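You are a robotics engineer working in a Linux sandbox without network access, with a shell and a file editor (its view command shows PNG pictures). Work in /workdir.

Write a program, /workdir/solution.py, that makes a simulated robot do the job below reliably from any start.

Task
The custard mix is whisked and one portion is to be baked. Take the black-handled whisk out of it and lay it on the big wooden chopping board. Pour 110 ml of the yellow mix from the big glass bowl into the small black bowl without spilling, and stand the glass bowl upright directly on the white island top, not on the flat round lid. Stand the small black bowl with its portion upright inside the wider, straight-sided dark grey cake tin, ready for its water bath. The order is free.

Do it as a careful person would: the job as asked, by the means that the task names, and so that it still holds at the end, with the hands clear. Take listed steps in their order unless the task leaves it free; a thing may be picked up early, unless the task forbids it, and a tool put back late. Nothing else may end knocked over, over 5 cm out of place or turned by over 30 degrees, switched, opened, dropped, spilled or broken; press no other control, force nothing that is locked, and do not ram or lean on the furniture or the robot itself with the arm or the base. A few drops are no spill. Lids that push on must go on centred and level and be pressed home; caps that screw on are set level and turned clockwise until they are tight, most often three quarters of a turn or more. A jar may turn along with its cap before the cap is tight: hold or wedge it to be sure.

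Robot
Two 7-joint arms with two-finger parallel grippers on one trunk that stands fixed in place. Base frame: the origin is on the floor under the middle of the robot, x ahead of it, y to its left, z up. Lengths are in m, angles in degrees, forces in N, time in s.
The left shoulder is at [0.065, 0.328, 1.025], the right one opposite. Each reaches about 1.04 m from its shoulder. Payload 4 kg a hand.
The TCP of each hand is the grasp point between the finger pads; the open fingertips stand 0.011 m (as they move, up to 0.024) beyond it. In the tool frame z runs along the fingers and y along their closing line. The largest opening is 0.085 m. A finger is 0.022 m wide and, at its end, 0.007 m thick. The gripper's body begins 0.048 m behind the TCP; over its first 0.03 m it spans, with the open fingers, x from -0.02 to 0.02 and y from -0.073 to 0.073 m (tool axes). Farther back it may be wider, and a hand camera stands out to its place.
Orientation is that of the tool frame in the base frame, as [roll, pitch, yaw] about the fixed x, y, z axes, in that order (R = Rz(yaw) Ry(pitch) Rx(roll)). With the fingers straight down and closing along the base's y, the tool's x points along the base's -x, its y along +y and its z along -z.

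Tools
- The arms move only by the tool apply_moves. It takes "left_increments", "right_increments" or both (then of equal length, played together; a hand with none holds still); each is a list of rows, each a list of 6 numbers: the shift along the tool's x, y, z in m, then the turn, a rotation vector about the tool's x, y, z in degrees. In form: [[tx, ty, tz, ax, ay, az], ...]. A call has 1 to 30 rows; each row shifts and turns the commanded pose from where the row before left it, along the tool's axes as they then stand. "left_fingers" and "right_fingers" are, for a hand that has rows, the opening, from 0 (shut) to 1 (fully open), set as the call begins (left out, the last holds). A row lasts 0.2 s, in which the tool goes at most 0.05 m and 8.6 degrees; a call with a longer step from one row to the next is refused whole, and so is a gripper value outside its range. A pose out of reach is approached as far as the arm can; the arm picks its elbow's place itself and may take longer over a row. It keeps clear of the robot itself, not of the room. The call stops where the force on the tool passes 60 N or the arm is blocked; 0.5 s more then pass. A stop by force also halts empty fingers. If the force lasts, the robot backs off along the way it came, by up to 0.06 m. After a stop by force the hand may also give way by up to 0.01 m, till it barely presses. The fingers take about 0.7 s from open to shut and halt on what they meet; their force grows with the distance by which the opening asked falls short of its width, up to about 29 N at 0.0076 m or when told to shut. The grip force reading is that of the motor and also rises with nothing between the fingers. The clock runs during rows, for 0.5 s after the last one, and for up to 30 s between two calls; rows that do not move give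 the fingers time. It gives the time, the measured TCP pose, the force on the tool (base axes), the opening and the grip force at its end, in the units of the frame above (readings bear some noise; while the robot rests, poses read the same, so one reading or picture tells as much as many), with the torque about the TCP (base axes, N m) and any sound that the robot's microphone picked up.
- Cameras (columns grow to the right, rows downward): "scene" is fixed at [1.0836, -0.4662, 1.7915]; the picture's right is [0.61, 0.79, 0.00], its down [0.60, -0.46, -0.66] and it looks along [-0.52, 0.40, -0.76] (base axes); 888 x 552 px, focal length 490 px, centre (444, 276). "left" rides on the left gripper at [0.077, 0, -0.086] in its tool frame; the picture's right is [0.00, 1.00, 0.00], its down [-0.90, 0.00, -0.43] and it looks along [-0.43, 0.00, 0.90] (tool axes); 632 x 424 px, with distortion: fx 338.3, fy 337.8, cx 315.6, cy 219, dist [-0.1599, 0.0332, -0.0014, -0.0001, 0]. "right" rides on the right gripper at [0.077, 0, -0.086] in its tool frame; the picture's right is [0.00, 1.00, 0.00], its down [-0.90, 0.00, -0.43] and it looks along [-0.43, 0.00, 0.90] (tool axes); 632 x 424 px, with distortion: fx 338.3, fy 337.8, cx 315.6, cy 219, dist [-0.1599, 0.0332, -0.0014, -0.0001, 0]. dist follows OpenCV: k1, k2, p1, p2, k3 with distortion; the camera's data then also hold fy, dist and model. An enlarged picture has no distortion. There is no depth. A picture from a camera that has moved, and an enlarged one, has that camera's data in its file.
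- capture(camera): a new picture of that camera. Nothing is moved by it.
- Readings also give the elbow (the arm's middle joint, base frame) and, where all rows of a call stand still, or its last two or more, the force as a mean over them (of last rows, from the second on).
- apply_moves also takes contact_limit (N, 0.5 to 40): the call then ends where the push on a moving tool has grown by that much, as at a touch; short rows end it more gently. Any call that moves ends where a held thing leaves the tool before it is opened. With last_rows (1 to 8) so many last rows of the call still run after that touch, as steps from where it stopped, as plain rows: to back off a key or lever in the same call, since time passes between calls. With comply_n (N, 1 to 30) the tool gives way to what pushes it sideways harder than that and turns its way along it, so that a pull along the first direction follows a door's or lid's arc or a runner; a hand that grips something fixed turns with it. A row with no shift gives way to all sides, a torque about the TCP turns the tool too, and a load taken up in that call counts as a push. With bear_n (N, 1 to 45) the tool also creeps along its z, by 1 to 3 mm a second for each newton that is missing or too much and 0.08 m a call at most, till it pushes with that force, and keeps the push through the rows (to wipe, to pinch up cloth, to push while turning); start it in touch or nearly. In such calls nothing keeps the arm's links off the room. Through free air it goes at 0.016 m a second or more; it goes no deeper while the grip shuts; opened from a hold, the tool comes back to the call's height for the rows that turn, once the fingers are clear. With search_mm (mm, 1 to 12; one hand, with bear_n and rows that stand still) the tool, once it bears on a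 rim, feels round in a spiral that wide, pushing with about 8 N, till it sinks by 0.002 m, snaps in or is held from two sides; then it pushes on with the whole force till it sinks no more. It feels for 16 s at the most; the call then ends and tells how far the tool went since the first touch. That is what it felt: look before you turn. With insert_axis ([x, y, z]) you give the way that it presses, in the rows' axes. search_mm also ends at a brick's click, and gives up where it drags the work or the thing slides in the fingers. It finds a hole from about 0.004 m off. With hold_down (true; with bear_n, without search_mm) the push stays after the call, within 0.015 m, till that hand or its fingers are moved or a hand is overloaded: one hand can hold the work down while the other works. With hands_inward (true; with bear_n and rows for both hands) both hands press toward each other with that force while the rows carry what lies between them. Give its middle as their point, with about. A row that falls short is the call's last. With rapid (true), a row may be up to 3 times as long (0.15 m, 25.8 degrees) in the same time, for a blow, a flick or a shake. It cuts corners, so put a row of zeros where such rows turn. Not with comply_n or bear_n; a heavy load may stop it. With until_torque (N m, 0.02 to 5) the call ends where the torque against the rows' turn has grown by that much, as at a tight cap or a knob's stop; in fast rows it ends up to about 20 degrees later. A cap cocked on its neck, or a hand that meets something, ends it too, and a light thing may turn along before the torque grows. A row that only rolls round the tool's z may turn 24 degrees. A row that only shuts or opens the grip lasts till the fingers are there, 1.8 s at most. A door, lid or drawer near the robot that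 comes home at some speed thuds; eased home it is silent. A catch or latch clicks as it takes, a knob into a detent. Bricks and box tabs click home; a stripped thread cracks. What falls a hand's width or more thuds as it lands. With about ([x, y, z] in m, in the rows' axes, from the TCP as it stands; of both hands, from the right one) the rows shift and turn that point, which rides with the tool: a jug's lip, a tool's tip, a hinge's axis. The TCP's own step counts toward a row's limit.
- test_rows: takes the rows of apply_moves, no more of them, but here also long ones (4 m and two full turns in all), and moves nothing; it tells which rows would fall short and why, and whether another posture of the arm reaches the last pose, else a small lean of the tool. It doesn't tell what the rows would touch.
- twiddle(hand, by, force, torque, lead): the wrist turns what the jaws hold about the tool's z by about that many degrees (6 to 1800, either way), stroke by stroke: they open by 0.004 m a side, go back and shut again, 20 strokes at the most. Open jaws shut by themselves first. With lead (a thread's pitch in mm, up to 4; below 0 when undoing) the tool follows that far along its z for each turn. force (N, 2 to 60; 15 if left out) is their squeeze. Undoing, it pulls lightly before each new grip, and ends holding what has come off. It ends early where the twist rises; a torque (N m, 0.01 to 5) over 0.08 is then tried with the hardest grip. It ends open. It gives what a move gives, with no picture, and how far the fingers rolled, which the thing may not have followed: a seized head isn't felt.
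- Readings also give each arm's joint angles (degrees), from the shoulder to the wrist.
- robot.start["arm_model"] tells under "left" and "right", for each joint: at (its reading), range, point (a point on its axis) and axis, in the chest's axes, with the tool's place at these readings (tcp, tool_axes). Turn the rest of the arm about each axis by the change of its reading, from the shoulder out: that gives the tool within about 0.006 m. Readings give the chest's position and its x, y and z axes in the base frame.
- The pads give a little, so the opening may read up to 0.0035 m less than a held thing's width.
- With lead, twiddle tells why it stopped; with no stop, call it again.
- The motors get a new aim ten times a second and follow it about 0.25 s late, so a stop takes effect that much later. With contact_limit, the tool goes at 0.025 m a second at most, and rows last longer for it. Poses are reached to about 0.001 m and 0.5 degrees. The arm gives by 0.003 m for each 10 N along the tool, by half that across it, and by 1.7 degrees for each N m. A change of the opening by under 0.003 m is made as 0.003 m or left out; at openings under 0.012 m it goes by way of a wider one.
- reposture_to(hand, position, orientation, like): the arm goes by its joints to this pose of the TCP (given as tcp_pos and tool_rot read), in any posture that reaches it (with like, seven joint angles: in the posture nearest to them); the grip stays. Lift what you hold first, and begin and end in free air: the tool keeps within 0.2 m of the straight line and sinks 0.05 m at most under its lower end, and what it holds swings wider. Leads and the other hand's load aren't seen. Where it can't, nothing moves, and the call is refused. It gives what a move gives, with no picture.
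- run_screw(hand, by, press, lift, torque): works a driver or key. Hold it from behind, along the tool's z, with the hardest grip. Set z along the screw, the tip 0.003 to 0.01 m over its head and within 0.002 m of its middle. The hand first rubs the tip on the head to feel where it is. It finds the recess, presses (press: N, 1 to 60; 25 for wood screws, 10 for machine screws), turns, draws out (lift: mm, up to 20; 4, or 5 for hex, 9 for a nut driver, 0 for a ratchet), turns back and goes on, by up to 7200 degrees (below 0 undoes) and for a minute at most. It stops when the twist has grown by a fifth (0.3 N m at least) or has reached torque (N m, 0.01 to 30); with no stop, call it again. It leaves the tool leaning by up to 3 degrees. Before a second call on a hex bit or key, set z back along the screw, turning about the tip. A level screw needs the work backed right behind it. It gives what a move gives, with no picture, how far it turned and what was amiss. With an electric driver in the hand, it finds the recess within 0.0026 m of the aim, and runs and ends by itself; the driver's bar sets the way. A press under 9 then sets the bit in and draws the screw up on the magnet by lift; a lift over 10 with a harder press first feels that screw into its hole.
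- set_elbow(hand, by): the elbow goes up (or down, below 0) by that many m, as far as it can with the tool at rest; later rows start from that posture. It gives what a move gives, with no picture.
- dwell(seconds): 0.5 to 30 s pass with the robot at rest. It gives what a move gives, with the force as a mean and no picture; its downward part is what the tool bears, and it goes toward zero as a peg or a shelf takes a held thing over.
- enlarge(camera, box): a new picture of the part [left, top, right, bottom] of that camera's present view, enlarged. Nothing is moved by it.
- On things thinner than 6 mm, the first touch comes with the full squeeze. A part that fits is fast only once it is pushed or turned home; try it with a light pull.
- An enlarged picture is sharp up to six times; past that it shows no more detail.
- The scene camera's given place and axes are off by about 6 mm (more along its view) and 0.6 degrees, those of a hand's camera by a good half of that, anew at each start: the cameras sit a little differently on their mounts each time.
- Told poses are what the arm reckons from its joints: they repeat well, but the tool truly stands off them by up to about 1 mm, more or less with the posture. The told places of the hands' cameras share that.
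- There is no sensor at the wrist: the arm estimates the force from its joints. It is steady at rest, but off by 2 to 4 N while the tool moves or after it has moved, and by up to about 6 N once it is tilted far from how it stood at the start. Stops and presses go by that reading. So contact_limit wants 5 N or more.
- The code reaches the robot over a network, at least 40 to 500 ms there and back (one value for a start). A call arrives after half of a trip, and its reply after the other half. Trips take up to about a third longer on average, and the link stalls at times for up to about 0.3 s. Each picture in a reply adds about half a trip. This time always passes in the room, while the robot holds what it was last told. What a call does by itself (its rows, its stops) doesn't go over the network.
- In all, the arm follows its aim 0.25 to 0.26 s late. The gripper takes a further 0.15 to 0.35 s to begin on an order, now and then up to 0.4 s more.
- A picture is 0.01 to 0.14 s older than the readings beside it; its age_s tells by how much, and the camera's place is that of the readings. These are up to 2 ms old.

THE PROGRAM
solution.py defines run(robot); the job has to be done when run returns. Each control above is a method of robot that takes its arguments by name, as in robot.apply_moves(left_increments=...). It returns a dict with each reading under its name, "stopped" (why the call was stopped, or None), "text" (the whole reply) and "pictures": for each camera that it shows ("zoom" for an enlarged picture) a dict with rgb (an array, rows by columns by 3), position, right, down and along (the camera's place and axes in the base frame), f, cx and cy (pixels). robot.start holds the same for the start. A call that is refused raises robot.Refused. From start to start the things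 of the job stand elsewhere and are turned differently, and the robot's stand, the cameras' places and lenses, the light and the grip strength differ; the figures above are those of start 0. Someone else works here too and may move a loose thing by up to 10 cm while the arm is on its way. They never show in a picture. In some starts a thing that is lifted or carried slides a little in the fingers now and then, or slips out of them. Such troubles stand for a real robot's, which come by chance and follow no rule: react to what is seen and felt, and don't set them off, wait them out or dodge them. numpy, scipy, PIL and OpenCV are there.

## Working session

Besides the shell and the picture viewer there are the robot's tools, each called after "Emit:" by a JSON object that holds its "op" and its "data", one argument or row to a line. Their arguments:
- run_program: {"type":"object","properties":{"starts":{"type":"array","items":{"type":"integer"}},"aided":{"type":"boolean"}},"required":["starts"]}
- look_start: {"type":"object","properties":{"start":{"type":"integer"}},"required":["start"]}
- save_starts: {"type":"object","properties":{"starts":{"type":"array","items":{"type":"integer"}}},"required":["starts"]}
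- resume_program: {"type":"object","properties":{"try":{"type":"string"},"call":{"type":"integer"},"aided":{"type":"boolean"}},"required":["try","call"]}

Start 0 reads:
time_s: 0.0
left_tcp_pos: [0.3552, 0.2922, 1.2265]
left_tool_rot: [180.0, 0.0, -180.0]
left_contact_force: [0.0, 0.0, 0.0]
left_moment: [0.0, 0.0, 0.0]
left_grip_width: 0.0852
left_grip_force: 0.1
left_joint angles: [110.1, -21.1, 68.7, 75.3, 21.1, 111.4, 145.2]
left_elbow: [0.1189, 0.4641, 1.419]
right_tcp_pos: [0.3626, -0.1006, 1.191]
right_tool_rot: [-179.9, 0.1, -179.9]
right_contact_force: [0.0, 0.0, 0.0]
right_moment: [0.0, 0.0, 0.0]
right_grip_width: 0.0852
right_grip_force: 0.0
right_joint angles: [35.7, 9.8, -1.7, 69.0, 0.4, 101.2, 142.7]
right_elbow: [0.121, -0.293, 1.4391]
chest position: [-0.0001, -0.0001, 1.0247]
chest axes: [[1.0, 0.0, 0.0], [0.0, 1.0, 0.0], [0.0, 0.0, 1.0]]
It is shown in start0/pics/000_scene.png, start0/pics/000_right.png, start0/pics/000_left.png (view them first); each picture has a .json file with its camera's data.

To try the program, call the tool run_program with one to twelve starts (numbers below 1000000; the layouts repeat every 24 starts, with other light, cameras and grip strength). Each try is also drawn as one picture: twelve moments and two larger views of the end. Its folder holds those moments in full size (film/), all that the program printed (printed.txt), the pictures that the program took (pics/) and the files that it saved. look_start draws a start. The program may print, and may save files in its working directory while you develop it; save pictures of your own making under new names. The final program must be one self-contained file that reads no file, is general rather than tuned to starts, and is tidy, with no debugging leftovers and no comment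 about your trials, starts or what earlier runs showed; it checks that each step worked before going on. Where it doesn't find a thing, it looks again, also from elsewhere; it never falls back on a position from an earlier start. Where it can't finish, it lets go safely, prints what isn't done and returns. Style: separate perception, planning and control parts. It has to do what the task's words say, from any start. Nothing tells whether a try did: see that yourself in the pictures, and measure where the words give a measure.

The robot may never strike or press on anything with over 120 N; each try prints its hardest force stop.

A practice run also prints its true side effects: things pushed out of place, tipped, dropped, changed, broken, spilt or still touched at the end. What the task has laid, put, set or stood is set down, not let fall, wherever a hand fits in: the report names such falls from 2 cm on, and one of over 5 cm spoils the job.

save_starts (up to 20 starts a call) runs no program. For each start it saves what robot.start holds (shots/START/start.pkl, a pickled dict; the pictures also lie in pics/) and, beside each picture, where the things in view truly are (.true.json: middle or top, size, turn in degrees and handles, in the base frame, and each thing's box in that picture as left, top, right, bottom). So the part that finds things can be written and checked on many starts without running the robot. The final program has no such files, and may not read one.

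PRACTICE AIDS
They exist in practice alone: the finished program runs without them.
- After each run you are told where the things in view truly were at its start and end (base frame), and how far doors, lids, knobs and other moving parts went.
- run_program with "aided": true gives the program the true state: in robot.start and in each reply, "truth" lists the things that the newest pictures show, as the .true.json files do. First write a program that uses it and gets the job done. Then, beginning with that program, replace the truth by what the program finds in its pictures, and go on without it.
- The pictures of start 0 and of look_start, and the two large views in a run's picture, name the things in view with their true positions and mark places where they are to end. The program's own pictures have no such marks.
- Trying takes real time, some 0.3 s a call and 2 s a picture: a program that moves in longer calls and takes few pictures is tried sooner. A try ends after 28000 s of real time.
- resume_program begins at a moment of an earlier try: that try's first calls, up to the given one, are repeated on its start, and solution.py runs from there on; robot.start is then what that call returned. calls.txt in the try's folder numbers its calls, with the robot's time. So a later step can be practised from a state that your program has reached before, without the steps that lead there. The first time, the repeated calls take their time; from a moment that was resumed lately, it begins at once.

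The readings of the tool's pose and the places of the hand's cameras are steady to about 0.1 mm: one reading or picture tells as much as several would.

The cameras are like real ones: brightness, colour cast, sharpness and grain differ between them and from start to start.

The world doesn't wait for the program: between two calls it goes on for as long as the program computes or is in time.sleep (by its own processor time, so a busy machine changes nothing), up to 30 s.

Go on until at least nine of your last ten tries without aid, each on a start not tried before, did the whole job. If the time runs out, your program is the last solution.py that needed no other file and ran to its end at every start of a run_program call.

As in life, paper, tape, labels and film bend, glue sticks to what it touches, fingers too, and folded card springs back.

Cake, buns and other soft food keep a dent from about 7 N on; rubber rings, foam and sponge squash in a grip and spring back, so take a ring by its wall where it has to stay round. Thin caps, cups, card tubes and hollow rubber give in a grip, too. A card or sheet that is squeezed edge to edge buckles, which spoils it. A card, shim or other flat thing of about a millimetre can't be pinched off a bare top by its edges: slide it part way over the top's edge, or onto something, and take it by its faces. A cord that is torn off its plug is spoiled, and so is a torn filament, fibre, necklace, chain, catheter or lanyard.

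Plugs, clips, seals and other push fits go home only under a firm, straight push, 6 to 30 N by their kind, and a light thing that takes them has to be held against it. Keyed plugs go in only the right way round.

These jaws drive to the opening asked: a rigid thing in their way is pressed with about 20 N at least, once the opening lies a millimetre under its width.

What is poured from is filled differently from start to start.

```bash
cd /workdir; ls -laR . | head -50; cat start0/pics/*.json; nproc; free -g; python3 -c "import cv2, scipy, numpy; print(cv2.__version__, scipy.__version__, numpy.__version__)"; pip list 2>/dev/null
```

```text
.:
total 16
drwxr-xr-x  4 agent agent 4096 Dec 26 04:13 .
drwxr-xr-x 22 root  root  4096 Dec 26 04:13 ..
drwxr-xr-x  2 agent agent 4096 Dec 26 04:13 pics
drwxr-xr-x  3 agent agent 4096 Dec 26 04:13 start0

./pics:
total 8
drwxr-xr-x 2 agent agent 4096 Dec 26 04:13 .
drwxr-xr-x 4 agent agent 4096 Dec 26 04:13 ..

./start0:
total 12
drwxr-xr-x 3 agent agent 4096 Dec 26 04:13 .
drwxr-xr-x 4 agent agent 4096 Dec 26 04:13 ..
drwxr-xr-x 2 agent agent 4096 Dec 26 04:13 pics

./start0/pics:
total 1344
drwxr-xr-x 2 agent agent   4096 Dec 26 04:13 .
drwxr-xr-x 3 agent agent   4096 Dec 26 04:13 ..
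-rw-r--r-- 1 agent agent    273 Jan  1  1970 000_left.json
-rw-r--r-- 1 agent agent 314967 Jan  1  1970 000_left.png
-rw-r--r-- 1 agent agent    274 Jan  1  1970 000_right.json
-rw-r--r-- 1 agent agent 329114 Jan  1  1970 000_right.png
-rw-r--r-- 1 agent agent    196 Jan  1  1970 000_scene.json
-rw-r--r-- 1 agent agent 705624 Jan  1  1970 000_scene.png
{"position": [0.2781, 0.2916, 1.3124], "right": [0.0007, 1.0, 0.0017], "down": [0.9024, -0.0013, 0.431], "along": [0.431, 0.0012, -0.9024], "f": 338.3, "cx": 315.6, "cy": 219.0, "fy": 337.8, "dist": [-0.1599, 0.0332, -0.0014, -0.0001, 0], "model": "radial", "age_s": 0.047}{"position": [0.2857, -0.1016, 1.2781], "right": [-0.0008, 1.0, -0.0004], "down": [0.902, 0.001, 0.4317], "along": [0.4317, -0.0001, -0.902], "f": 338.3, "cx": 315.6, "cy": 219.0, "fy": 337.8, "dist": [-0.1599, 0.0332, -0.0014, -0.0001, 0], "model": "radial", "age_s": 0.05}{"position": [1.0836, -0.4662, 1.7915], "right": [0.6145, 0.789, 0.0], "down": [0.5957, -0.4639, -0.6557], "along": [-0.5173, 0.4029, -0.755], "f": 490.2, "cx": 444.0, "cy": 276.0, "age_s": 0.089}2
               total        used        free      shared  buff/cache   available
Mem:               3           0           3           0           0           3
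Swap:              0           0           0
4.12.0 1.16.1 2.3.5
```

View /workdir/start0/pics/000_scene.png

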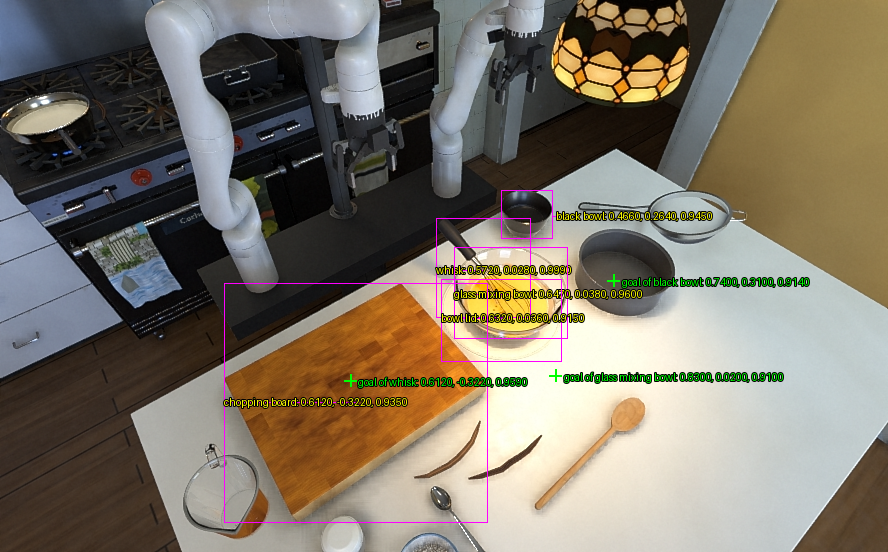

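View /workdir/start0/pics/000_right.png

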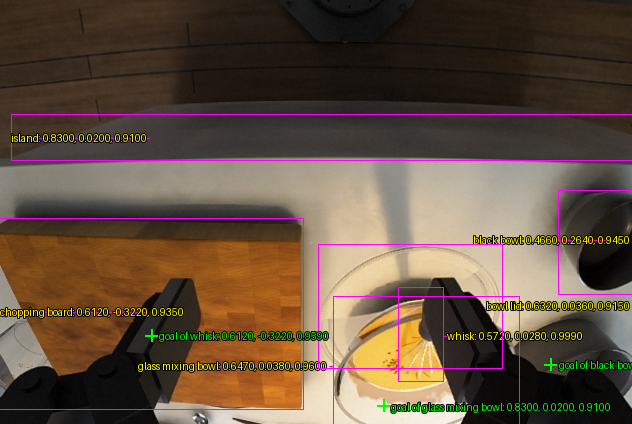

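View /workdir/start0/pics/000_left.png

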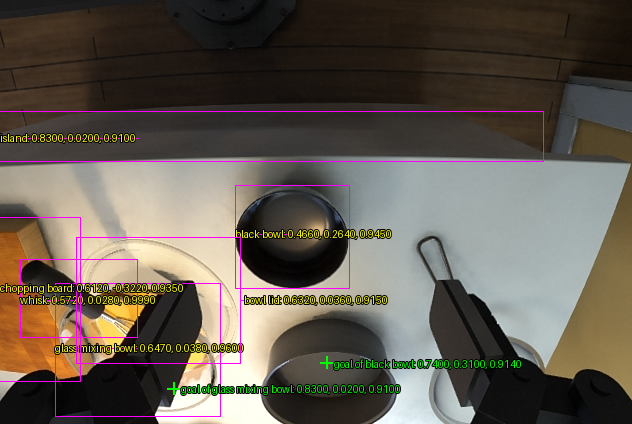

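Emit:
{"op": "save_starts", "data": {
  "starts": [0,1,2,3,4,5,6,7,8,9,10,11]
}}

```text
shots/0: start.pkl, pics/000_scene.true.json, pics/000_right.true.json, pics/000_left.true.json
shots/1: start.pkl, pics/000_scene.true.json, pics/000_right.true.json, pics/000_left.true.json
shots/2: start.pkl, pics/000_scene.true.json, pics/000_right.true.json, pics/000_left.true.json
shots/3: start.pkl, pics/000_scene.true.json, pics/000_right.true.json, pics/000_left.true.json
shots/4: start.pkl, pics/000_scene.true.json, pics/000_right.true.json, pics/000_left.true.json
shots/5: start.pkl, pics/000_scene.true.json, pics/000_right.true.json, pics/000_left.true.json
shots/6: start.pkl, pics/000_scene.true.json, pics/000_right.true.json, pics/000_left.true.json
shots/7: start.pkl, pics/000_scene.true.json, pics/000_right.true.json, pics/000_left.true.json
shots/8: start.pkl, pics/000_scene.true.json, pics/000_right.true.json, pics/000_left.true.json
shots/9: start.pkl, pics/000_scene.true.json, pics/000_right.true.json, pics/000_left.true.json
shots/10: start.pkl, pics/000_scene.true.json, pics/000_right.true.json, pics/000_left.true.json
shots/11: start.pkl, pics/000_scene.true.json, pics/000_right.true.json, pics/000_left.true.json
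```

```bash
cd /workdir; ls shots/0 shots/0/pics; cat shots/0/pics/000_scene.true.json; echo; python3 -c "
import pickle
s=pickle.load(open('shots/0/start.pkl','rb'))
for k,v in s.items():
    if k=='pictures':
        for c,p in v.items(): print(c,{a:(b if a!='rgb' else b.shape) for a,b in p.items()})
    else: print(k,':',v)
"
```

```text
shots/0:
pics
start.pkl

shots/0/pics:
000_left.json
000_left.png
000_left.true.json
000_right.json
000_right.png
000_right.true.json
000_scene.json
000_scene.png
000_scene.true.json
{"time_s": 0.0, "things": [{"name": "whisk", "centre": [0.572, 0.028, 0.999], "size": [0.29, 0.066, 0.062], "yaw": 11.0, "tilt": 29, "foot_top_z": [0.901, 1.097], "handles": [[0.495, 0.013, 1.042]], "box": [436, 218, 530, 317]}, {"name": "big chopping board", "top": [0.612, -0.322, 0.959], "size": [0.36, 0.26], "yaw": 90.0}, {"name": "glass mixing bowl", "centre": [0.647, 0.038, 0.96], "size": [0.233, 0.233, 0.093], "yaw": 90.0, "tilt": 0, "foot_top_z": [0.913, 1.006], "box": [454, 247, 567, 338]}, {"name": "black bowl", "centre": [0.466, 0.264, 0.945], "size": [0.128, 0.122, 0.071], "yaw": -165.0, "tilt": 0, "foot_top_z": [0.91, 0.981], "box": [501, 190, 552, 238]}, {"name": "island", "top": [0.83, 0.02, 0.91], "size": [1.38, 0.84], "yaw": 90.0}, {"name": "cake tin", "top": [0.74, 0.31, 0.914], "size": [0.146, 0.146], "yaw": 90.0}, {"name": "bowl lid", "centre": [0.632, 0.036, 0.915], "size": [0.268, 0.268, 0.01], "yaw": 90.0, "tilt": 0, "foot_top_z": [0.91, 0.92], "box": [441, 279, 561, 361]}, {"name": "chopping board", "centre": [0.612, -0.322, 0.935], "size": [0.404, 0.304, 0.05], "yaw": 89.0, "tilt": 0, "foot_top_z": [0.91, 0.96], "box": [224, 283, 487, 522]}]}
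stopped : None
text : time_s: 0.0
left_tcp_pos: [0.3552, 0.2922, 1.2265]
left_tool_rot: [180.0, 0.0, -180.0]
left_contact_force: [0.0, 0.0, 0.0]
left_moment: [0.0, 0.0, 0.0]
left_grip_width: 0.0852
left_grip_force: 0.1
left_joint angles: [110.1, -21.1, 68.7, 75.3, 21.1, 111.4, 145.2]
left_elbow: [0.1189, 0.4641, 1.419]
right_tcp_pos: [0.3626, -0.1006, 1.191]
right_tool_rot: [-179.9, 0.1, -179.9]
right_contact_force: [0.0, 0.0, 0.0]
right_moment: [0.0, 0.0, 0.0]
right_grip_width: 0.0852
right_grip_force: 0.0
right_joint angles: [35.7, 9.8, -1.7, 69.0, 0.4, 101.2, 142.7]
right_elbow: [0.121, -0.293, 1.4391]
chest position: [-0.0001, -0.0001, 1.0247]
chest axes: [[1.0, 0.0, 0.0], [0.0, 1.0, 0.0], [0.0, 0.0, 1.0]]
time_s : 0.0
left_tcp_pos : [0.3552, 0.2922, 1.2265]
left_tool_rot : [180.0, 0.0, -180.0]
left_contact_force : [0.0, 0.0, 0.0]
left_moment : [0.0, 0.0, 0.0]
left_grip_width : 0.0852
left_grip_force : 0.1
left_joint angles : [110.1, -21.1, 68.7, 75.3, 21.1, 111.4, 145.2]
left_elbow : [0.1189, 0.4641, 1.419]
right_tcp_pos : [0.3626, -0.1006, 1.191]
right_tool_rot : [-179.9, 0.1, -179.9]
right_contact_force : [0.0, 0.0, 0.0]
right_moment : [0.0, 0.0, 0.0]
right_grip_width : 0.0852
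right_grip_force : 0.0
right_joint angles : [35.7, 9.8, -1.7, 69.0, 0.4, 101.2, 142.7]
right_elbow : [0.121, -0.293, 1.4391]
chest position : [-0.0001, -0.0001, 1.0247]
chest axes : [[1.0, 0.0, 0.0], [0.0, 1.0, 0.0], [0.0, 0.0, 1.0]]
scene {'position': array([ 1.0836, -0.4662,  1.7915]), 'right': array([0.6145, 0.789 , 0.    ]), 'down': array([ 0.5957, -0.4639, -0.6557]), 'along': array([-0.5173,  0.4029, -0.755 ]), 'f': 490.2, 'cx': 444.0, 'cy': 276.0, 'age_s': 0.089, 'rgb': (552, 888, 3)}
right {'position': array([ 0.2857, -0.1016,  1.2781]), 'right': array([-8.e-04,  1.e+00, -4.e-04]), 'down': array([0.902 , 0.001 , 0.4317]), 'along': array([ 4.317e-01, -1.000e-04, -9.020e-01]), 'f': 338.3, 'cx': 315.6, 'cy': 219.0, 'fy': 337.8, 'dist': array([-1.599e-01,  3.320e-02, -1.400e-03, -1.000e-04,  0.000e+00]), 'model': 'radial', 'age_s': 0.05, 'rgb': (424, 632, 3)}
left {'position': array([0.2781, 0.2916, 1.3124]), 'right': array([7.0e-04, 1.0e+00, 1.7e-03]), 'down': array([ 0.9024, -0.0013,  0.431 ]), 'along': array([ 0.431 ,  0.0012, -0.9024]), 'f': 338.3, 'cx': 315.6, 'cy': 219.0, 'fy': 337.8, 'dist': array([-1.599e-01,  3.320e-02, -1.400e-03, -1.000e-04,  0.000e+00]), 'model': 'radial', 'age_s': 0.047, 'rgb': (424, 632, 3)}
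arm_model : {'left': {'at': [110.12, -21.1, 68.68, 75.26, 21.14, 111.35, 145.19], 'range': [[-175.0, 175.0], [-126.0, 126.0], [-175.0, 175.0], [2.0, 145.0], [-175.0, 175.0], [-117.0, 117.0], [-175.0, 175.0]], 'point': [[0.06, 0.33, -0.1284], [0.065, 0.3282, 0.0], [0.0971, 0.3971, 0.1963], [0.1191, 0.4638, 0.3947], [0.2744, 0.3485, 0.4727], [0.3552, 0.292, 0.5112], [0.3552, 0.292, 0.3438]], 'axis': [[0.0, 0.0, -1.0], [0.939, -0.344, 0.0], [0.1239, 0.3381, 0.9329], [0.6404, 0.691, -0.3354], [0.7646, -0.5319, 0.3639], [0.5709, 0.821, 0.0006], [0.0002, 0.0006, -1.0]], 'slides': [False, False, False, False, False, False, False], 'tcp': [0.3552, 0.2921, 0.2017], 'tool_axes': [[-1.0, 0.0001, -0.0002], [0.0001, 1.0, 0.0006], [0.0002, 0.0006, -1.0]]}, 'right': {'at': [35.73, 9.79, -1.71, 69.04, 0.4, 101.16, 142.73], 'range': [[-175.0, 175.0], [-126.0, 126.0], [-175.0, 175.0], [2.0, 145.0], [-175.0, 175.0], [-117.0, 117.0], [-175.0, 175.0]], 'point': [[0.06, -0.33, -0.1284], [0.0631, -0.3344, 0.0], [0.0959, -0.3187, 0.2073], [0.1211, -0.2927, 0.4147], [0.2797, -0.1636, 0.4551], [0.3622, -0.1003, 0.4756], [0.3623, -0.1004, 0.3082]], 'axis': [[0.0, 0.0, 1.0], [-0.584, 0.8117, 0.0], [-0.138, -0.0993, -0.9854], [-0.6076, 0.7942, 0.0051], [-0.7798, -0.5953, -0.1938], [-0.6066, 0.795, -0.0018], [-0.0012, 0.0013, 1.0]], 'slides': [False, False, False, False, False, False, False], 'tcp': [0.3625, -0.1006, 0.1661], 'tool_axes': [[-1.0, -0.0012, -0.0012], [-0.0012, 1.0, -0.0013], [0.0012, -0.0013, -1.0]]}}
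```

View /workdir/shots/0/pics/000_scene.png

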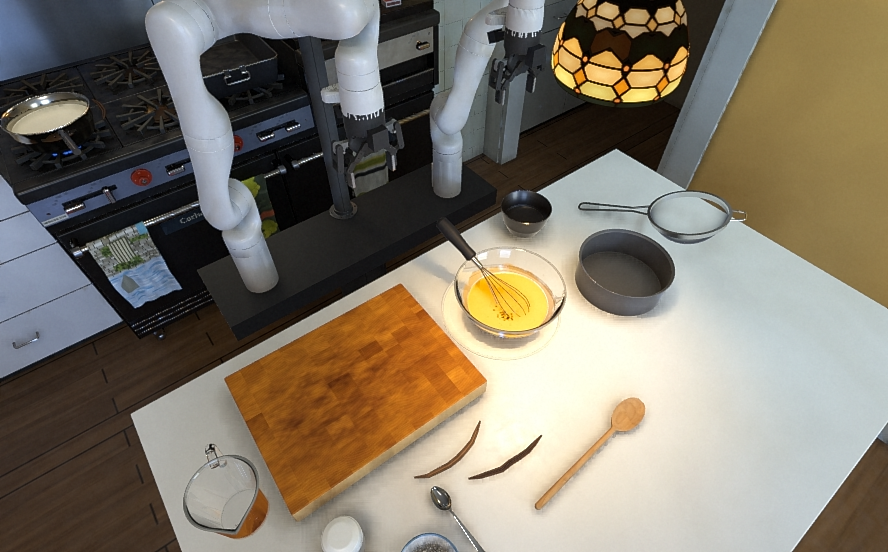

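```bash
cd /workdir; mkdir -p dev; cat > dev/summ.py <<'E'
import json,pickle,sys,glob,os
import numpy as np
for d in sorted(glob.glob('shots/*'),key=lambda x:int(x.split('/')[-1])):
    t=json.load(open(d+'/pics/000_scene.true.json'))['things']
    s=pickle.load(open(d+'/start.pkl','rb'))
    print(d, 'L',s['left_tcp_pos'],'R',s['right_tcp_pos'],'cam',s['pictures']['scene']['position'], s['chest position'])
    for x in t:
        print('   ',x['name'],x.get('centre',x.get('top')),x['size'],x['yaw'],x.get('tilt'),x.get('foot_top_z'),x.get('handles',''))
E
python3 dev/summ.py; python3 -c "
import cv2,numpy as np
for k in range(3):
    ims=[cv2.imread(f'shots/{i}/pics/000_scene.png') for i in range(4*k,4*k+4)]
    ims=[cv2.resize(i,(888,552)) for i in ims]
    cv2.imwrite(f'dev/m{k}.png',np.vstack([np.hstack(ims[:2]),np.hstack(ims[2:])]))
"
```

```text
shots/0 L [0.3552, 0.2922, 1.2265] R [0.3626, -0.1006, 1.191] cam [ 1.0836 -0.4662  1.7915] [-0.0001, -0.0001, 1.0247]
    whisk [0.572, 0.028, 0.999] [0.29, 0.066, 0.062] 11.0 29 [0.901, 1.097] [[0.495, 0.013, 1.042]]
    big chopping board [0.612, -0.322, 0.959] [0.36, 0.26] 90.0 None None 
    glass mixing bowl [0.647, 0.038, 0.96] [0.233, 0.233, 0.093] 90.0 0 [0.913, 1.006] 
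    black bowl [0.466, 0.264, 0.945] [0.128, 0.122, 0.071] -165.0 0 [0.91, 0.981] 
    island [0.83, 0.02, 0.91] [1.38, 0.84] 90.0 None None 
    cake tin [0.74, 0.31, 0.914] [0.146, 0.146] 90.0 None None 
    bowl lid [0.632, 0.036, 0.915] [0.268, 0.268, 0.01] 90.0 0 [0.91, 0.92] 
    chopping board [0.612, -0.322, 0.935] [0.404, 0.304, 0.05] 89.0 0 [0.91, 0.96] 
shots/1 L [0.3823, 0.2551, 1.191] R [0.3633, -0.0956, 1.1912] cam [ 0.942  -0.4854  1.8483] [-0.0, -0.0001, 1.0247]
    whisk [0.522, 0.028, 0.999] [0.29, 0.066, 0.062] 11.0 29 [0.901, 1.097] [[0.445, 0.013, 1.042]]
    big chopping board [0.562, -0.322, 0.959] [0.36, 0.26] 90.0 None None 
    glass mixing bowl [0.597, 0.038, 0.96] [0.233, 0.233, 0.093] 90.0 0 [0.913, 1.006] 
    black bowl [0.409, 0.253, 0.945] [0.128, 0.122, 0.071] 170.0 0 [0.91, 0.981] 
    island [0.78, 0.02, 0.91] [1.38, 0.84] 90.0 None None 
    cake tin [0.69, 0.31, 0.914] [0.146, 0.146] 90.0 None None 
    bowl lid [0.582, 0.036, 0.915] [0.268, 0.268, 0.01] 90.0 0 [0.91, 0.92] 
    chopping board [0.562, -0.322, 0.935] [0.404, 0.304, 0.05] 89.0 0 [0.91, 0.96] 
    cake tin [0.69, 0.31, 0.947] [0.21, 0.207, 0.075] 90.0 0 [0.91, 0.985] 
    sieve [0.625, 0.531, 0.932] [0.398, 0.181, 0.079] -153.0 16 [0.838, 1.026] [[0.508, 0.472, 0.931]]
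shots/2 L [0.2701, 0.261, 1.2598] R [0.4574, -0.0437, 1.1906] cam [0.5821 0.7965 1.634 ] [-0.0, 0.0001, 1.0247]
    whisk [0.522, 0.078, 0.999] [0.29, 0.066, 0.062] 11.0 29 [0.901, 1.097] [[0.445, 0.063, 1.042]]
    big chopping board [0.562, -0.272, 0.959] [0.36, 0.26] 90.0 None None 
    glass mixing bowl [0.597, 0.088, 0.96] [0.233, 0.233, 0.093] 90.0 0 [0.913, 1.006] 
    black bowl [0.445, 0.319, 0.945] [0.128, 0.122, 0.071] -98.0 0 [0.91, 0.981] 
    island [0.78, 0.07, 0.91] [1.38, 0.84] 90.0 None None 
    cake tin [0.69, 0.36, 0.914] [0.146, 0.146] 90.0 None None 
    bowl lid [0.582, 0.086, 0.915] [0.268, 0.268, 0.01] 90.0 0 [0.91, 0.92] 
    chopping board [0.562, -0.272, 0.935] [0.404, 0.304, 0.05] 89.0 0 [0.91, 0.96] 
shots/3 L [0.3335, 0.1742, 1.191] R [0.3643, -0.0931, 1.1911] cam [ 1.0817 -0.7558  2.0574] [-0.0, 0.0, 1.0248]
    whisk [0.472, -0.022, 0.999] [0.29, 0.066, 0.062] 11.0 29 [0.901, 1.097] [[0.395, -0.037, 1.042]]
    big chopping board [0.512, -0.372, 0.959] [0.36, 0.26] 90.0 None None 
    glass mixing bowl [0.547, -0.012, 0.96] [0.233, 0.233, 0.093] 90.0 0 [0.913, 1.006] 
    black bowl [0.372, 0.205, 0.945] [0.128, 0.122, 0.071] -174.0 0 [0.91, 0.981] 
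    island [0.73, -0.03, 0.91] [1.38, 0.84] 90.0 None None 
    cake tin [0.64, 0.26, 0.914] [0.146, 0.146] 90.0 None None 
    bowl lid [0.532, -0.014, 0.915] [0.268, 0.268, 0.01] 90.0 0 [0.91, 0.92] 
    chopping board [0.512, -0.372, 0.935] [0.404, 0.304, 0.05] 89.0 0 [0.91, 0.96] 
    cake tin [0.64, 0.26, 0.947] [0.21, 0.207, 0.075] 90.0 0 [0.91, 0.985] 
    sieve [0.575, 0.481, 0.932] [0.398, 0.181, 0.079] -153.0 16 [0.838, 1.026] [[0.458, 0.422, 0.931]]
shots/4 L [0.3816, 0.2568, 1.1909] R [0.3637, -0.0962, 1.1906] cam [0.8086 0.7181 1.617 ] [-0.0001, 0.0001, 1.0247]
    whisk [0.572, 0.028, 0.999] [0.29, 0.066, 0.062] 11.0 29 [0.901, 1.097] [[0.495, 0.013, 1.042]]
    big chopping board [0.612, -0.322, 0.959] [0.36, 0.26] 90.0 None None 
    glass mixing bowl [0.647, 0.038, 0.96] [0.233, 0.233, 0.093] 90.0 0 [0.913, 1.006] 
    black bowl [0.469, 0.247, 0.945] [0.128, 0.122, 0.071] -176.0 0 [0.91, 0.981] 
    island [0.83, 0.02, 0.91] [1.38, 0.84] 90.0 None None 
    cake tin [0.74, 0.31, 0.914] [0.146, 0.146] 90.0 None None 
    bowl lid [0.632, 0.036, 0.915] [0.268, 0.268, 0.01] 90.0 0 [0.91, 0.92] 
    chopping board [0.612, -0.322, 0.935] [0.404, 0.304, 0.05] 89.0 0 [0.91, 0.96] 
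    cake tin [0.74, 0.31, 0.947] [0.21, 0.207, 0.075] 90.0 0 [0.91, 0.985] 
    sieve [0.675, 0.531, 0.932] [0.398, 0.181, 0.079] -153.0 16 [0.838, 1.026] [[0.558, 0.472, 0.931]]
shots/5 L [0.3235, 0.192, 1.1912] R [0.3561, -0.1215, 1.2199] cam [0.6346 0.5203 1.8401] [0.0002, 0.0001, 1.0249]
    whisk [0.522, -0.022, 0.999] [0.29, 0.066, 0.062] 11.0 29 [0.901, 1.097] [[0.445, -0.037, 1.042]]
    big chopping board [0.562, -0.372, 0.959] [0.36, 0.26] 90.0 None None 
    glass mixing bowl [0.597, -0.012, 0.96] [0.233, 0.233, 0.093] 90.0 0 [0.913, 1.006] 
    black bowl [0.399, 0.203, 0.945] [0.128, 0.122, 0.071] 91.0 0 [0.91, 0.981] 
    island [0.78, -0.03, 0.91] [1.38, 0.84] 90.0 None None 
    cake tin [0.69, 0.26, 0.914] [0.146, 0.146] 90.0 None None 
    bowl lid [0.582, -0.014, 0.915] [0.268, 0.268, 0.01] 90.0 0 [0.91, 0.92] 
    chopping board [0.562, -0.372, 0.935] [0.404, 0.304, 0.05] 89.0 0 [0.91, 0.96] 
shots/6 L [0.3145, 0.2058, 1.218] R [0.3753, -0.0225, 1.2208] cam [ 0.9344 -0.4882  1.8161] [0.0, 0.0001, 1.0248]
    whisk [0.472, 0.028, 0.999] [0.29, 0.066, 0.062] 11.0 29 [0.901, 1.097] [[0.395, 0.013, 1.042]]
    big chopping board [0.512, -0.322, 0.959] [0.36, 0.26] 90.0 None None 
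    glass mixing bowl [0.547, 0.038, 0.96] [0.233, 0.233, 0.093] 90.0 0 [0.913, 1.006] 
    black bowl [0.348, 0.252, 0.945] [0.128, 0.122, 0.071] 93.0 0 [0.91, 0.981] 
    island [0.73, 0.02, 0.91] [1.38, 0.84] 90.0 None None 
    cake tin [0.64, 0.31, 0.914] [0.146, 0.146] 90.0 None None 
    bowl lid [0.532, 0.036, 0.915] [0.268, 0.268, 0.01] 90.0 0 [0.91, 0.92] 
    chopping board [0.512, -0.322, 0.935] [0.404, 0.304, 0.05] 89.0 0 [0.91, 0.96] 
    cake tin [0.64, 0.31, 0.947] [0.21, 0.207, 0.075] 90.0 0 [0.91, 0.985] 
shots/7 L [0.3407, 0.3088, 1.2195] R [0.3719, -0.0552, 1.191] cam [ 1.0789 -0.4232  1.7468] [-0.0001, -0.0002, 1.0249]
    whisk [0.522, 0.078, 0.999] [0.29, 0.066, 0.062] 11.0 29 [0.901, 1.097] [[0.445, 0.063, 1.042]]
    big chopping board [0.562, -0.272, 0.959] [0.36, 0.26] 90.0 None None 
    glass mixing bowl [0.597, 0.088, 0.96] [0.233, 0.233, 0.093] 90.0 0 [0.913, 1.006] 
    black bowl [0.417, 0.322, 0.945] [0.128, 0.122, 0.071] 102.0 0 [0.91, 0.981] 
    island [0.78, 0.07, 0.91] [1.38, 0.84] 90.0 None None 
    cake tin [0.69, 0.36, 0.914] [0.146, 0.146] 90.0 None None 
    bowl lid [0.582, 0.086, 0.915] [0.268, 0.268, 0.01] 90.0 0 [0.91, 0.92] 
    chopping board [0.562, -0.272, 0.935] [0.404, 0.304, 0.05] 89.0 0 [0.91, 0.96] 
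shots/8 L [0.3155, 0.2046, 1.2223] R [0.3665, -0.0883, 1.1909] cam [0.677  0.6685 1.6964] [-0.0001, 0.0, 1.0247]
    whisk [0.472, 0.028, 0.999] [0.29, 0.066, 0.062] 11.0 29 [0.901, 1.097] [[0.395, 0.013, 1.042]]
    big chopping board [0.512, -0.322, 0.959] [0.36, 0.26] 90.0 None None 
    glass mixing bowl [0.547, 0.038, 0.96] [0.233, 0.233, 0.093] 90.0 0 [0.913, 1.006] 
    black bowl [0.417, 0.262, 0.945] [0.128, 0.122, 0.071] 167.0 0 [0.91, 0.981] 
    island [0.73, 0.02, 0.91] [1.38, 0.84] 90.0 None None 
    cake tin [0.64, 0.31, 0.914] [0.146, 0.146] 90.0 None None 
    bowl lid [0.532, 0.036, 0.915] [0.268, 0.268, 0.01] 90.0 0 [0.91, 0.92] 
    chopping board [0.512, -0.322, 0.935] [0.404, 0.304, 0.05] 89.0 0 [0.91, 0.96] 
    cake tin [0.64, 0.31, 0.947] [0.21, 0.207, 0.075] 90.0 0 [0.91, 0.985] 
shots/9 L [0.2902, 0.2392, 1.2541] R [0.3627, -0.099, 1.191] cam [0.6142 0.6731 1.7408] [0.0001, 0.0001, 1.0248]
    whisk [0.572, 0.028, 0.999] [0.29, 0.066, 0.062] 11.0 29 [0.901, 1.097] [[0.495, 0.013, 1.042]]
    big chopping board [0.612, -0.322, 0.959] [0.36, 0.26] 90.0 None None 
    glass mixing bowl [0.647, 0.038, 0.96] [0.233, 0.233, 0.093] 90.0 0 [0.913, 1.006] 
    black bowl [0.486, 0.27, 0.945] [0.128, 0.122, 0.071] 90.0 0 [0.91, 0.981] 
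    island [0.83, 0.02, 0.91] [1.38, 0.84] 90.0 None None 
    cake tin [0.74, 0.31, 0.914] [0.146, 0.146] 90.0 None None 
    bowl lid [0.632, 0.036, 0.915] [0.268, 0.268, 0.01] 90.0 0 [0.91, 0.92] 
    chopping board [0.612, -0.322, 0.935] [0.404, 0.304, 0.05] 89.0 0 [0.91, 0.96] 
shots/10 L [0.3128, 0.209, 1.2283] R [0.369, -0.0734, 1.2273] cam [0.6971 0.8809 2.0141] [0.0, -0.0002, 1.0251]
    whisk [0.572, 0.028, 0.999] [0.29, 0.066, 0.062] 11.0 29 [0.901, 1.097] [[0.495, 0.013, 1.042]]
    big chopping board [0.612, -0.322, 0.959] [0.36, 0.26] 90.0 None None 
    glass mixing bowl [0.647, 0.038, 0.96] [0.233, 0.233, 0.093] 90.0 0 [0.913, 1.006] 
    black bowl [0.527, 0.268, 0.945] [0.128, 0.122, 0.071] 168.0 0 [0.91, 0.981] 
    island [0.83, 0.02, 0.91] [1.38, 0.84] 90.0 None None 
    cake tin [0.74, 0.31, 0.914] [0.146, 0.146] 90.0 None None 
    bowl lid [0.632, 0.036, 0.915] [0.268, 0.268, 0.01] 90.0 0 [0.91, 0.92] 
shots/11 L [0.3732, 0.2684, 1.1913] R [0.3733, -0.0444, 1.2489] cam [ 1.1621 -0.4524  1.6647] [-0.0002, 0.0, 1.0249]
    whisk [0.522, 0.028, 0.999] [0.29, 0.066, 0.062] 11.0 29 [0.901, 1.097] [[0.445, 0.013, 1.042]]
    big chopping board [0.562, -0.322, 0.959] [0.36, 0.26] 90.0 None None 
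    glass mixing bowl [0.597, 0.038, 0.96] [0.233, 0.233, 0.093] 90.0 0 [0.913, 1.006] 
    black bowl [0.407, 0.255, 0.945] [0.128, 0.122, 0.071] 173.0 0 [0.91, 0.981] 
    island [0.78, 0.02, 0.91] [1.38, 0.84] 90.0 None None 
    cake tin [0.69, 0.31, 0.914] [0.146, 0.146] 90.0 None None 
    bowl lid [0.582, 0.036, 0.915] [0.268, 0.268, 0.01] 90.0 0 [0.91, 0.92] 
    cake tin [0.69, 0.31, 0.947] [0.21, 0.207, 0.075] 90.0 0 [0.91, 0.985] 
    sieve [0.625, 0.532, 0.932] [0.398, 0.181, 0.079] -153.0 16 [0.838, 1.026] [[0.508, 0.472, 0.931]]
```

View /workdir/dev/m0.png

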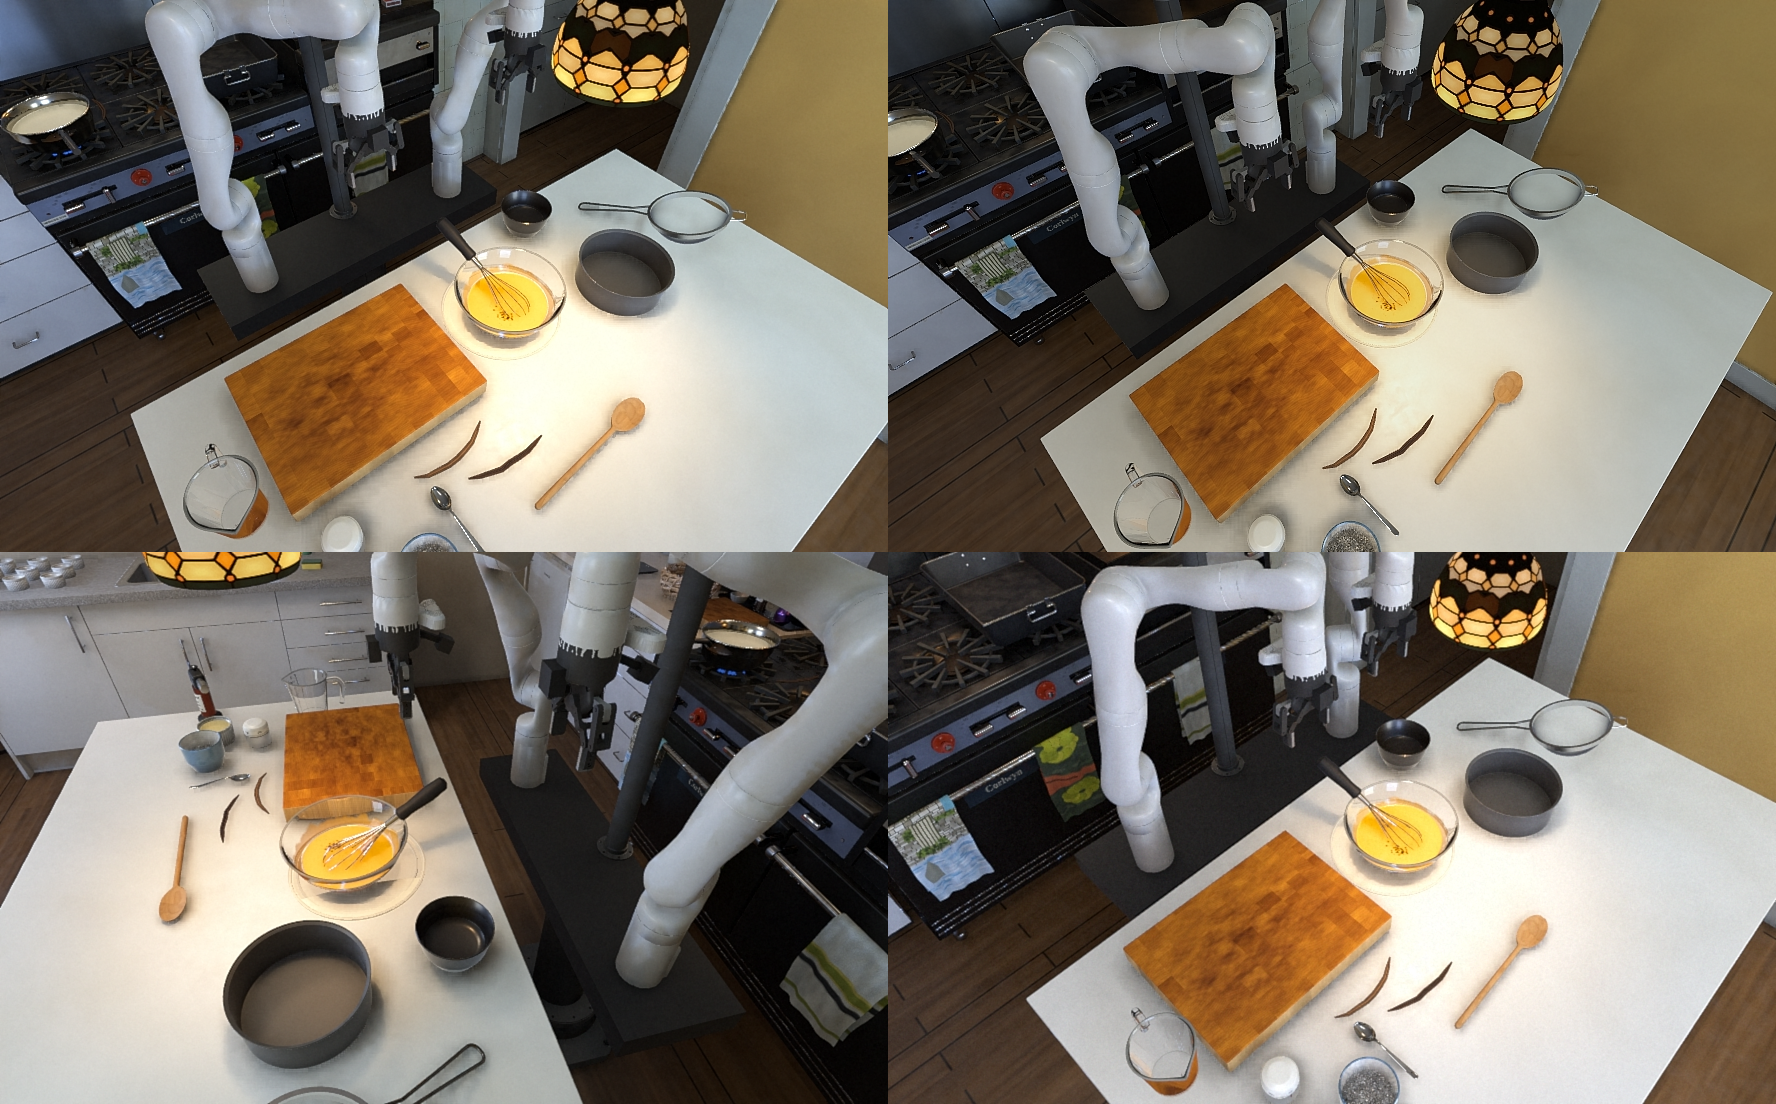

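View /workdir/dev/m1.png

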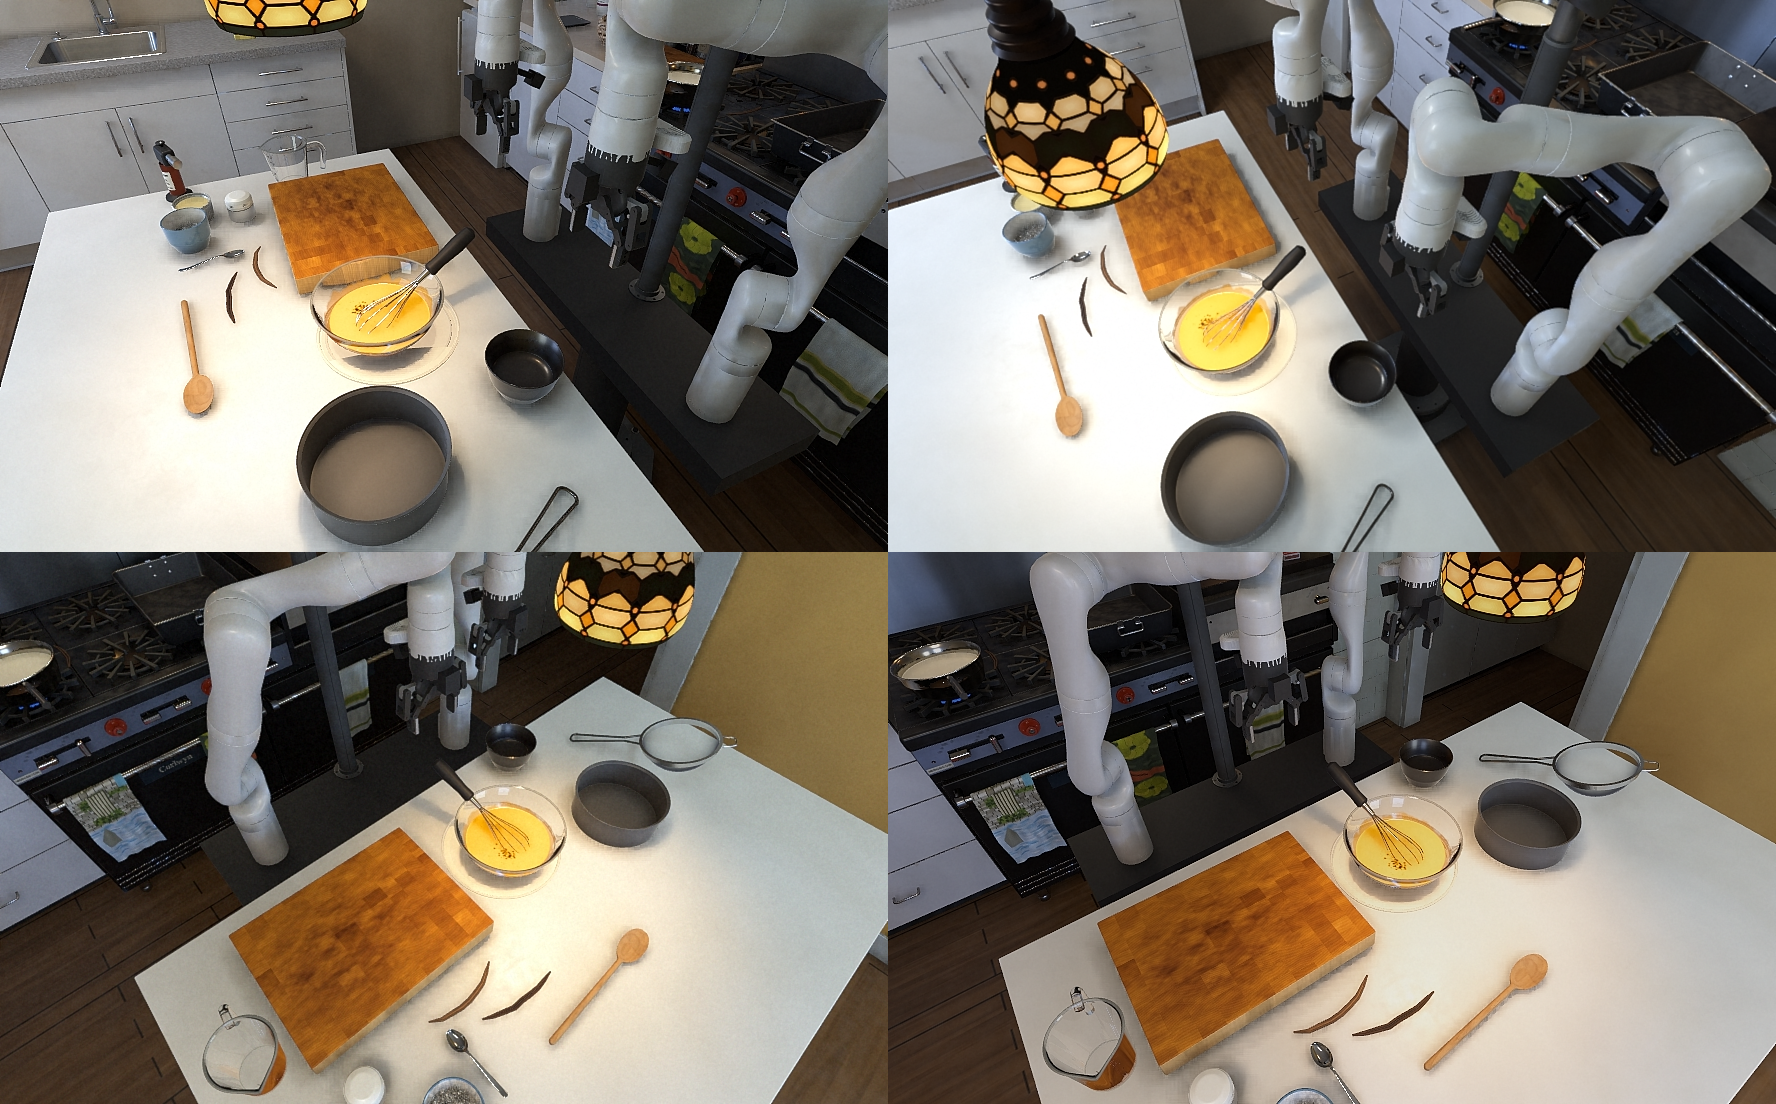

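```bash
cd /workdir; cat > dev/lamp.py <<'E'
import pickle,json,numpy as np
from scipy.optimize import least_squares
def cam(i):
    s=pickle.load(open(f'shots/{i}/start.pkl','rb'));c=s['pictures']['scene']
    t={x['name']:x for x in json.load(open(f'shots/{i}/pics/000_scene.true.json'))['things']}
    off=np.array(t['island']['top'])-np.array([.83,.02,.91])
    return c,off
obs={0:(620,72,68),1:(611,88,66),3:(599,72,57),5:(190,155,92),6:(624,55,69)}
A=[];b=[]
for i,(u,v,r) in obs.items():
    c,off=cam(i);d=c['along']+c['right']*(u-c['cx'])/c['f']+c['down']*(v-c['cy'])/c['f'];d/=np.linalg.norm(d)
    P=np.eye(3)-np.outer(d,d);A.append(P);b.append(P@(c['position']-off))
X=np.linalg.lstsq(np.vstack(A),np.hstack(b),rcond=None)[0];print(X)
for i,(u,v,r) in obs.items():
    c,off=cam(i);print(r/c['f']*((X+off-c['position'])@c['along']))
E
python3 dev/lamp.py
cat > dev/lib0.py <<'E'
import numpy as np, pickle, json
from scipy.spatial.transform import Rotation as Rot
def rpy(a): return Rot.from_euler('xyz',a,degrees=True).as_matrix()
def rv(v): return Rot.from_rotvec(np.asarray(v,float),degrees=True).as_matrix()
def unit(v): v=np.asarray(v,float); return v/np.linalg.norm(v)
def frame(z,x):
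    z=unit(z); x=np.asarray(x,float); x=unit(x-z*(x@z)); return np.column_stack([x,np.cross(z,x),z])
DOWN=frame([0,0,-1],[-1,0,0])
class Bot:
    def __init__(s,robot):
        s.r=robot; s.last=robot.start; s.n=0
        s.cmd={h:s.meas(h) for h in('left','right')}
        s.truth={}; s.upd(robot.start)
    def upd(s,r):
        for t in r.get('truth') or []:
            s.truth[t['name']+('' if 'centre' in t else '_top')]=t
    def meas(s,h): return np.array(s.last[h+'_tcp_pos']),rpy(s.last[h+'_tool_rot'])
    def rows(s,h,poses):
        p,R=s.cmd[h]; out=[]
        for q,Q in poses:
            out.append([*map(float,R.T@(q-p)),*map(float,Rot.from_matrix(R.T@Q).as_rotvec(degrees=True))]); p,R=q,Q
        return out
    def line(s,h,q,Q,v=0.04,w=7,n=None,start=None):
        p,R=start or s.cmd[h]; q=np.array(q,float); Q=R if Q is None else Q
        a=Rot.from_matrix(R.T@Q).as_rotvec(degrees=True)
        n=n or max(1,int(np.ceil(max(np.linalg.norm(q-p)/v,np.linalg.norm(a)/w))))
        return [(p+(q-p)*k/n,R@rv(a*k/n)) for k in range(1,n+1)]
    def play(s,paths,fingers={},**kw):
        n=max(len(v) for v in paths.values())
        for i in range(0,n,30):
            a=dict(kw)
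            for h,ps in paths.items():
                ps=(ps+[ps[-1]]*n)[:n][i:i+30]
                a[h+'_increments']=s.rows(h,ps); s.cmd[h]=ps[-1]
                if h in fingers: a[h+'_fingers']=fingers[h]
            s.last=r=s.r.apply_moves(**a); s.upd(r); s.n+=1
            if r['stopped']:
                print('STOPPED',r['stopped'])
                for h in paths: s.cmd[h]=s.meas(h)
                break
        for h in paths: s.say(h)
        return r
    def say(s,h):
        r=s.last;p,R=s.meas(h)
        print(s.n,h[0],'t',r['time_s'],'p',p,'err',np.round((p-s.cmd[h][0])*1e3,1),np.round(Rot.from_matrix(R@s.cmd[h][1].T).as_rotvec(degrees=True),1),'F',r[h+'_contact_force'],'M',r[h+'_moment'],'w',r[h+'_grip_width'],r[h+'_grip_force'],'J',r[h+'_joint angles'])
    def go(s,h,q,Q=None,f=None,v=0.04,w=7,**kw):
        return s.play({h:s.line(h,q,Q,v,w)},{} if f is None else {h:f},**kw)
    def grip(s,h,f,n=5): return s.play({h:[s.cmd[h]]*n},{h:f})
    def snap(s,cam,name,box=None):
        r=s.r.capture(camera=cam) if box is None else s.r.enlarge(camera=cam,box=box)
        s.upd(r); s.n+=1
        p=r['pictures'][cam if box is None else 'zoom']
        pickle.dump((p,r.get('truth'),{k:v for k,v in s.last.items() if k not in('pictures',)}),open(name+'.pkl','wb')); return p
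    def look(s,h,target,dist,az,el,roll=0):
        # camera at azimuth az / elevation el from the target
        d=-np.array([np.cos(np.radians(el))*np.cos(np.radians(az)),np.cos(np.radians(el))*np.sin(np.radians(az)),np.sin(np.radians(el))])
        right=np.array([np.sin(np.radians(az)),-np.cos(np.radians(az)),0.])
        C=np.column_stack([right,np.cross(d,right),d])@rv([0,0,roll])
        Ct=np.column_stack([[0,1,0],[-.9023,0,-.4312],[-.4312,0,.9023]])
        R=C@Ct.T; R=Rot.from_matrix(R).as_matrix()
        return np.array(target)-d*dist-R@np.array([.077,0,-.086]),R
E
cat > dev/e1.py <<'E'
def run(robot):
    b=Bot(robot); print(robot.start['truth']); print([m for m in dir(robot) if m[0]!='_'])
    T=b.truth
    k=np.array(T['black bowl']['centre']); g=np.array(T['glass mixing bowl']['centre'])
    r=b.go('left',*b.look('left',k,0.25,180,88)); print(r['text']); print(list(r['pictures']))
    b.snap('left','k_top'); b.snap('left','k_topz',[200,120,430,320])
    b.go('left',*b.look('left',k,0.25,180,60)); b.snap('left','k_60z',[200,120,430,320])
    b.go('left',[0.35,0.35,1.2],DOWN)
    b.go('right',*b.look('right',g,0.33,180,88)); b.snap('right','g_top'); b.snap('right','g_topz',[160,60,470,370])
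    b.go('right',*b.look('right',g,0.36,200,55)); b.snap('right','g_55z',[160,60,470,370])
    b.go('right',*b.look('right',g,0.36,250,55)); b.snap('right','g_55bz',[160,60,470,370])
    r=robot.enlarge(camera='scene',box=[420,180,700,370]); print(r['text'])
    print(robot.dwell(seconds=1)['text'])
E
cat dev/lib0.py dev/e1.py > solution.py
```

```text
[0.73173736 0.08976684 1.48659217]
0.08825614835101042
0.08962725364239182
0.08451132419441182
0.0967767234930018
0.08909295632584623
```

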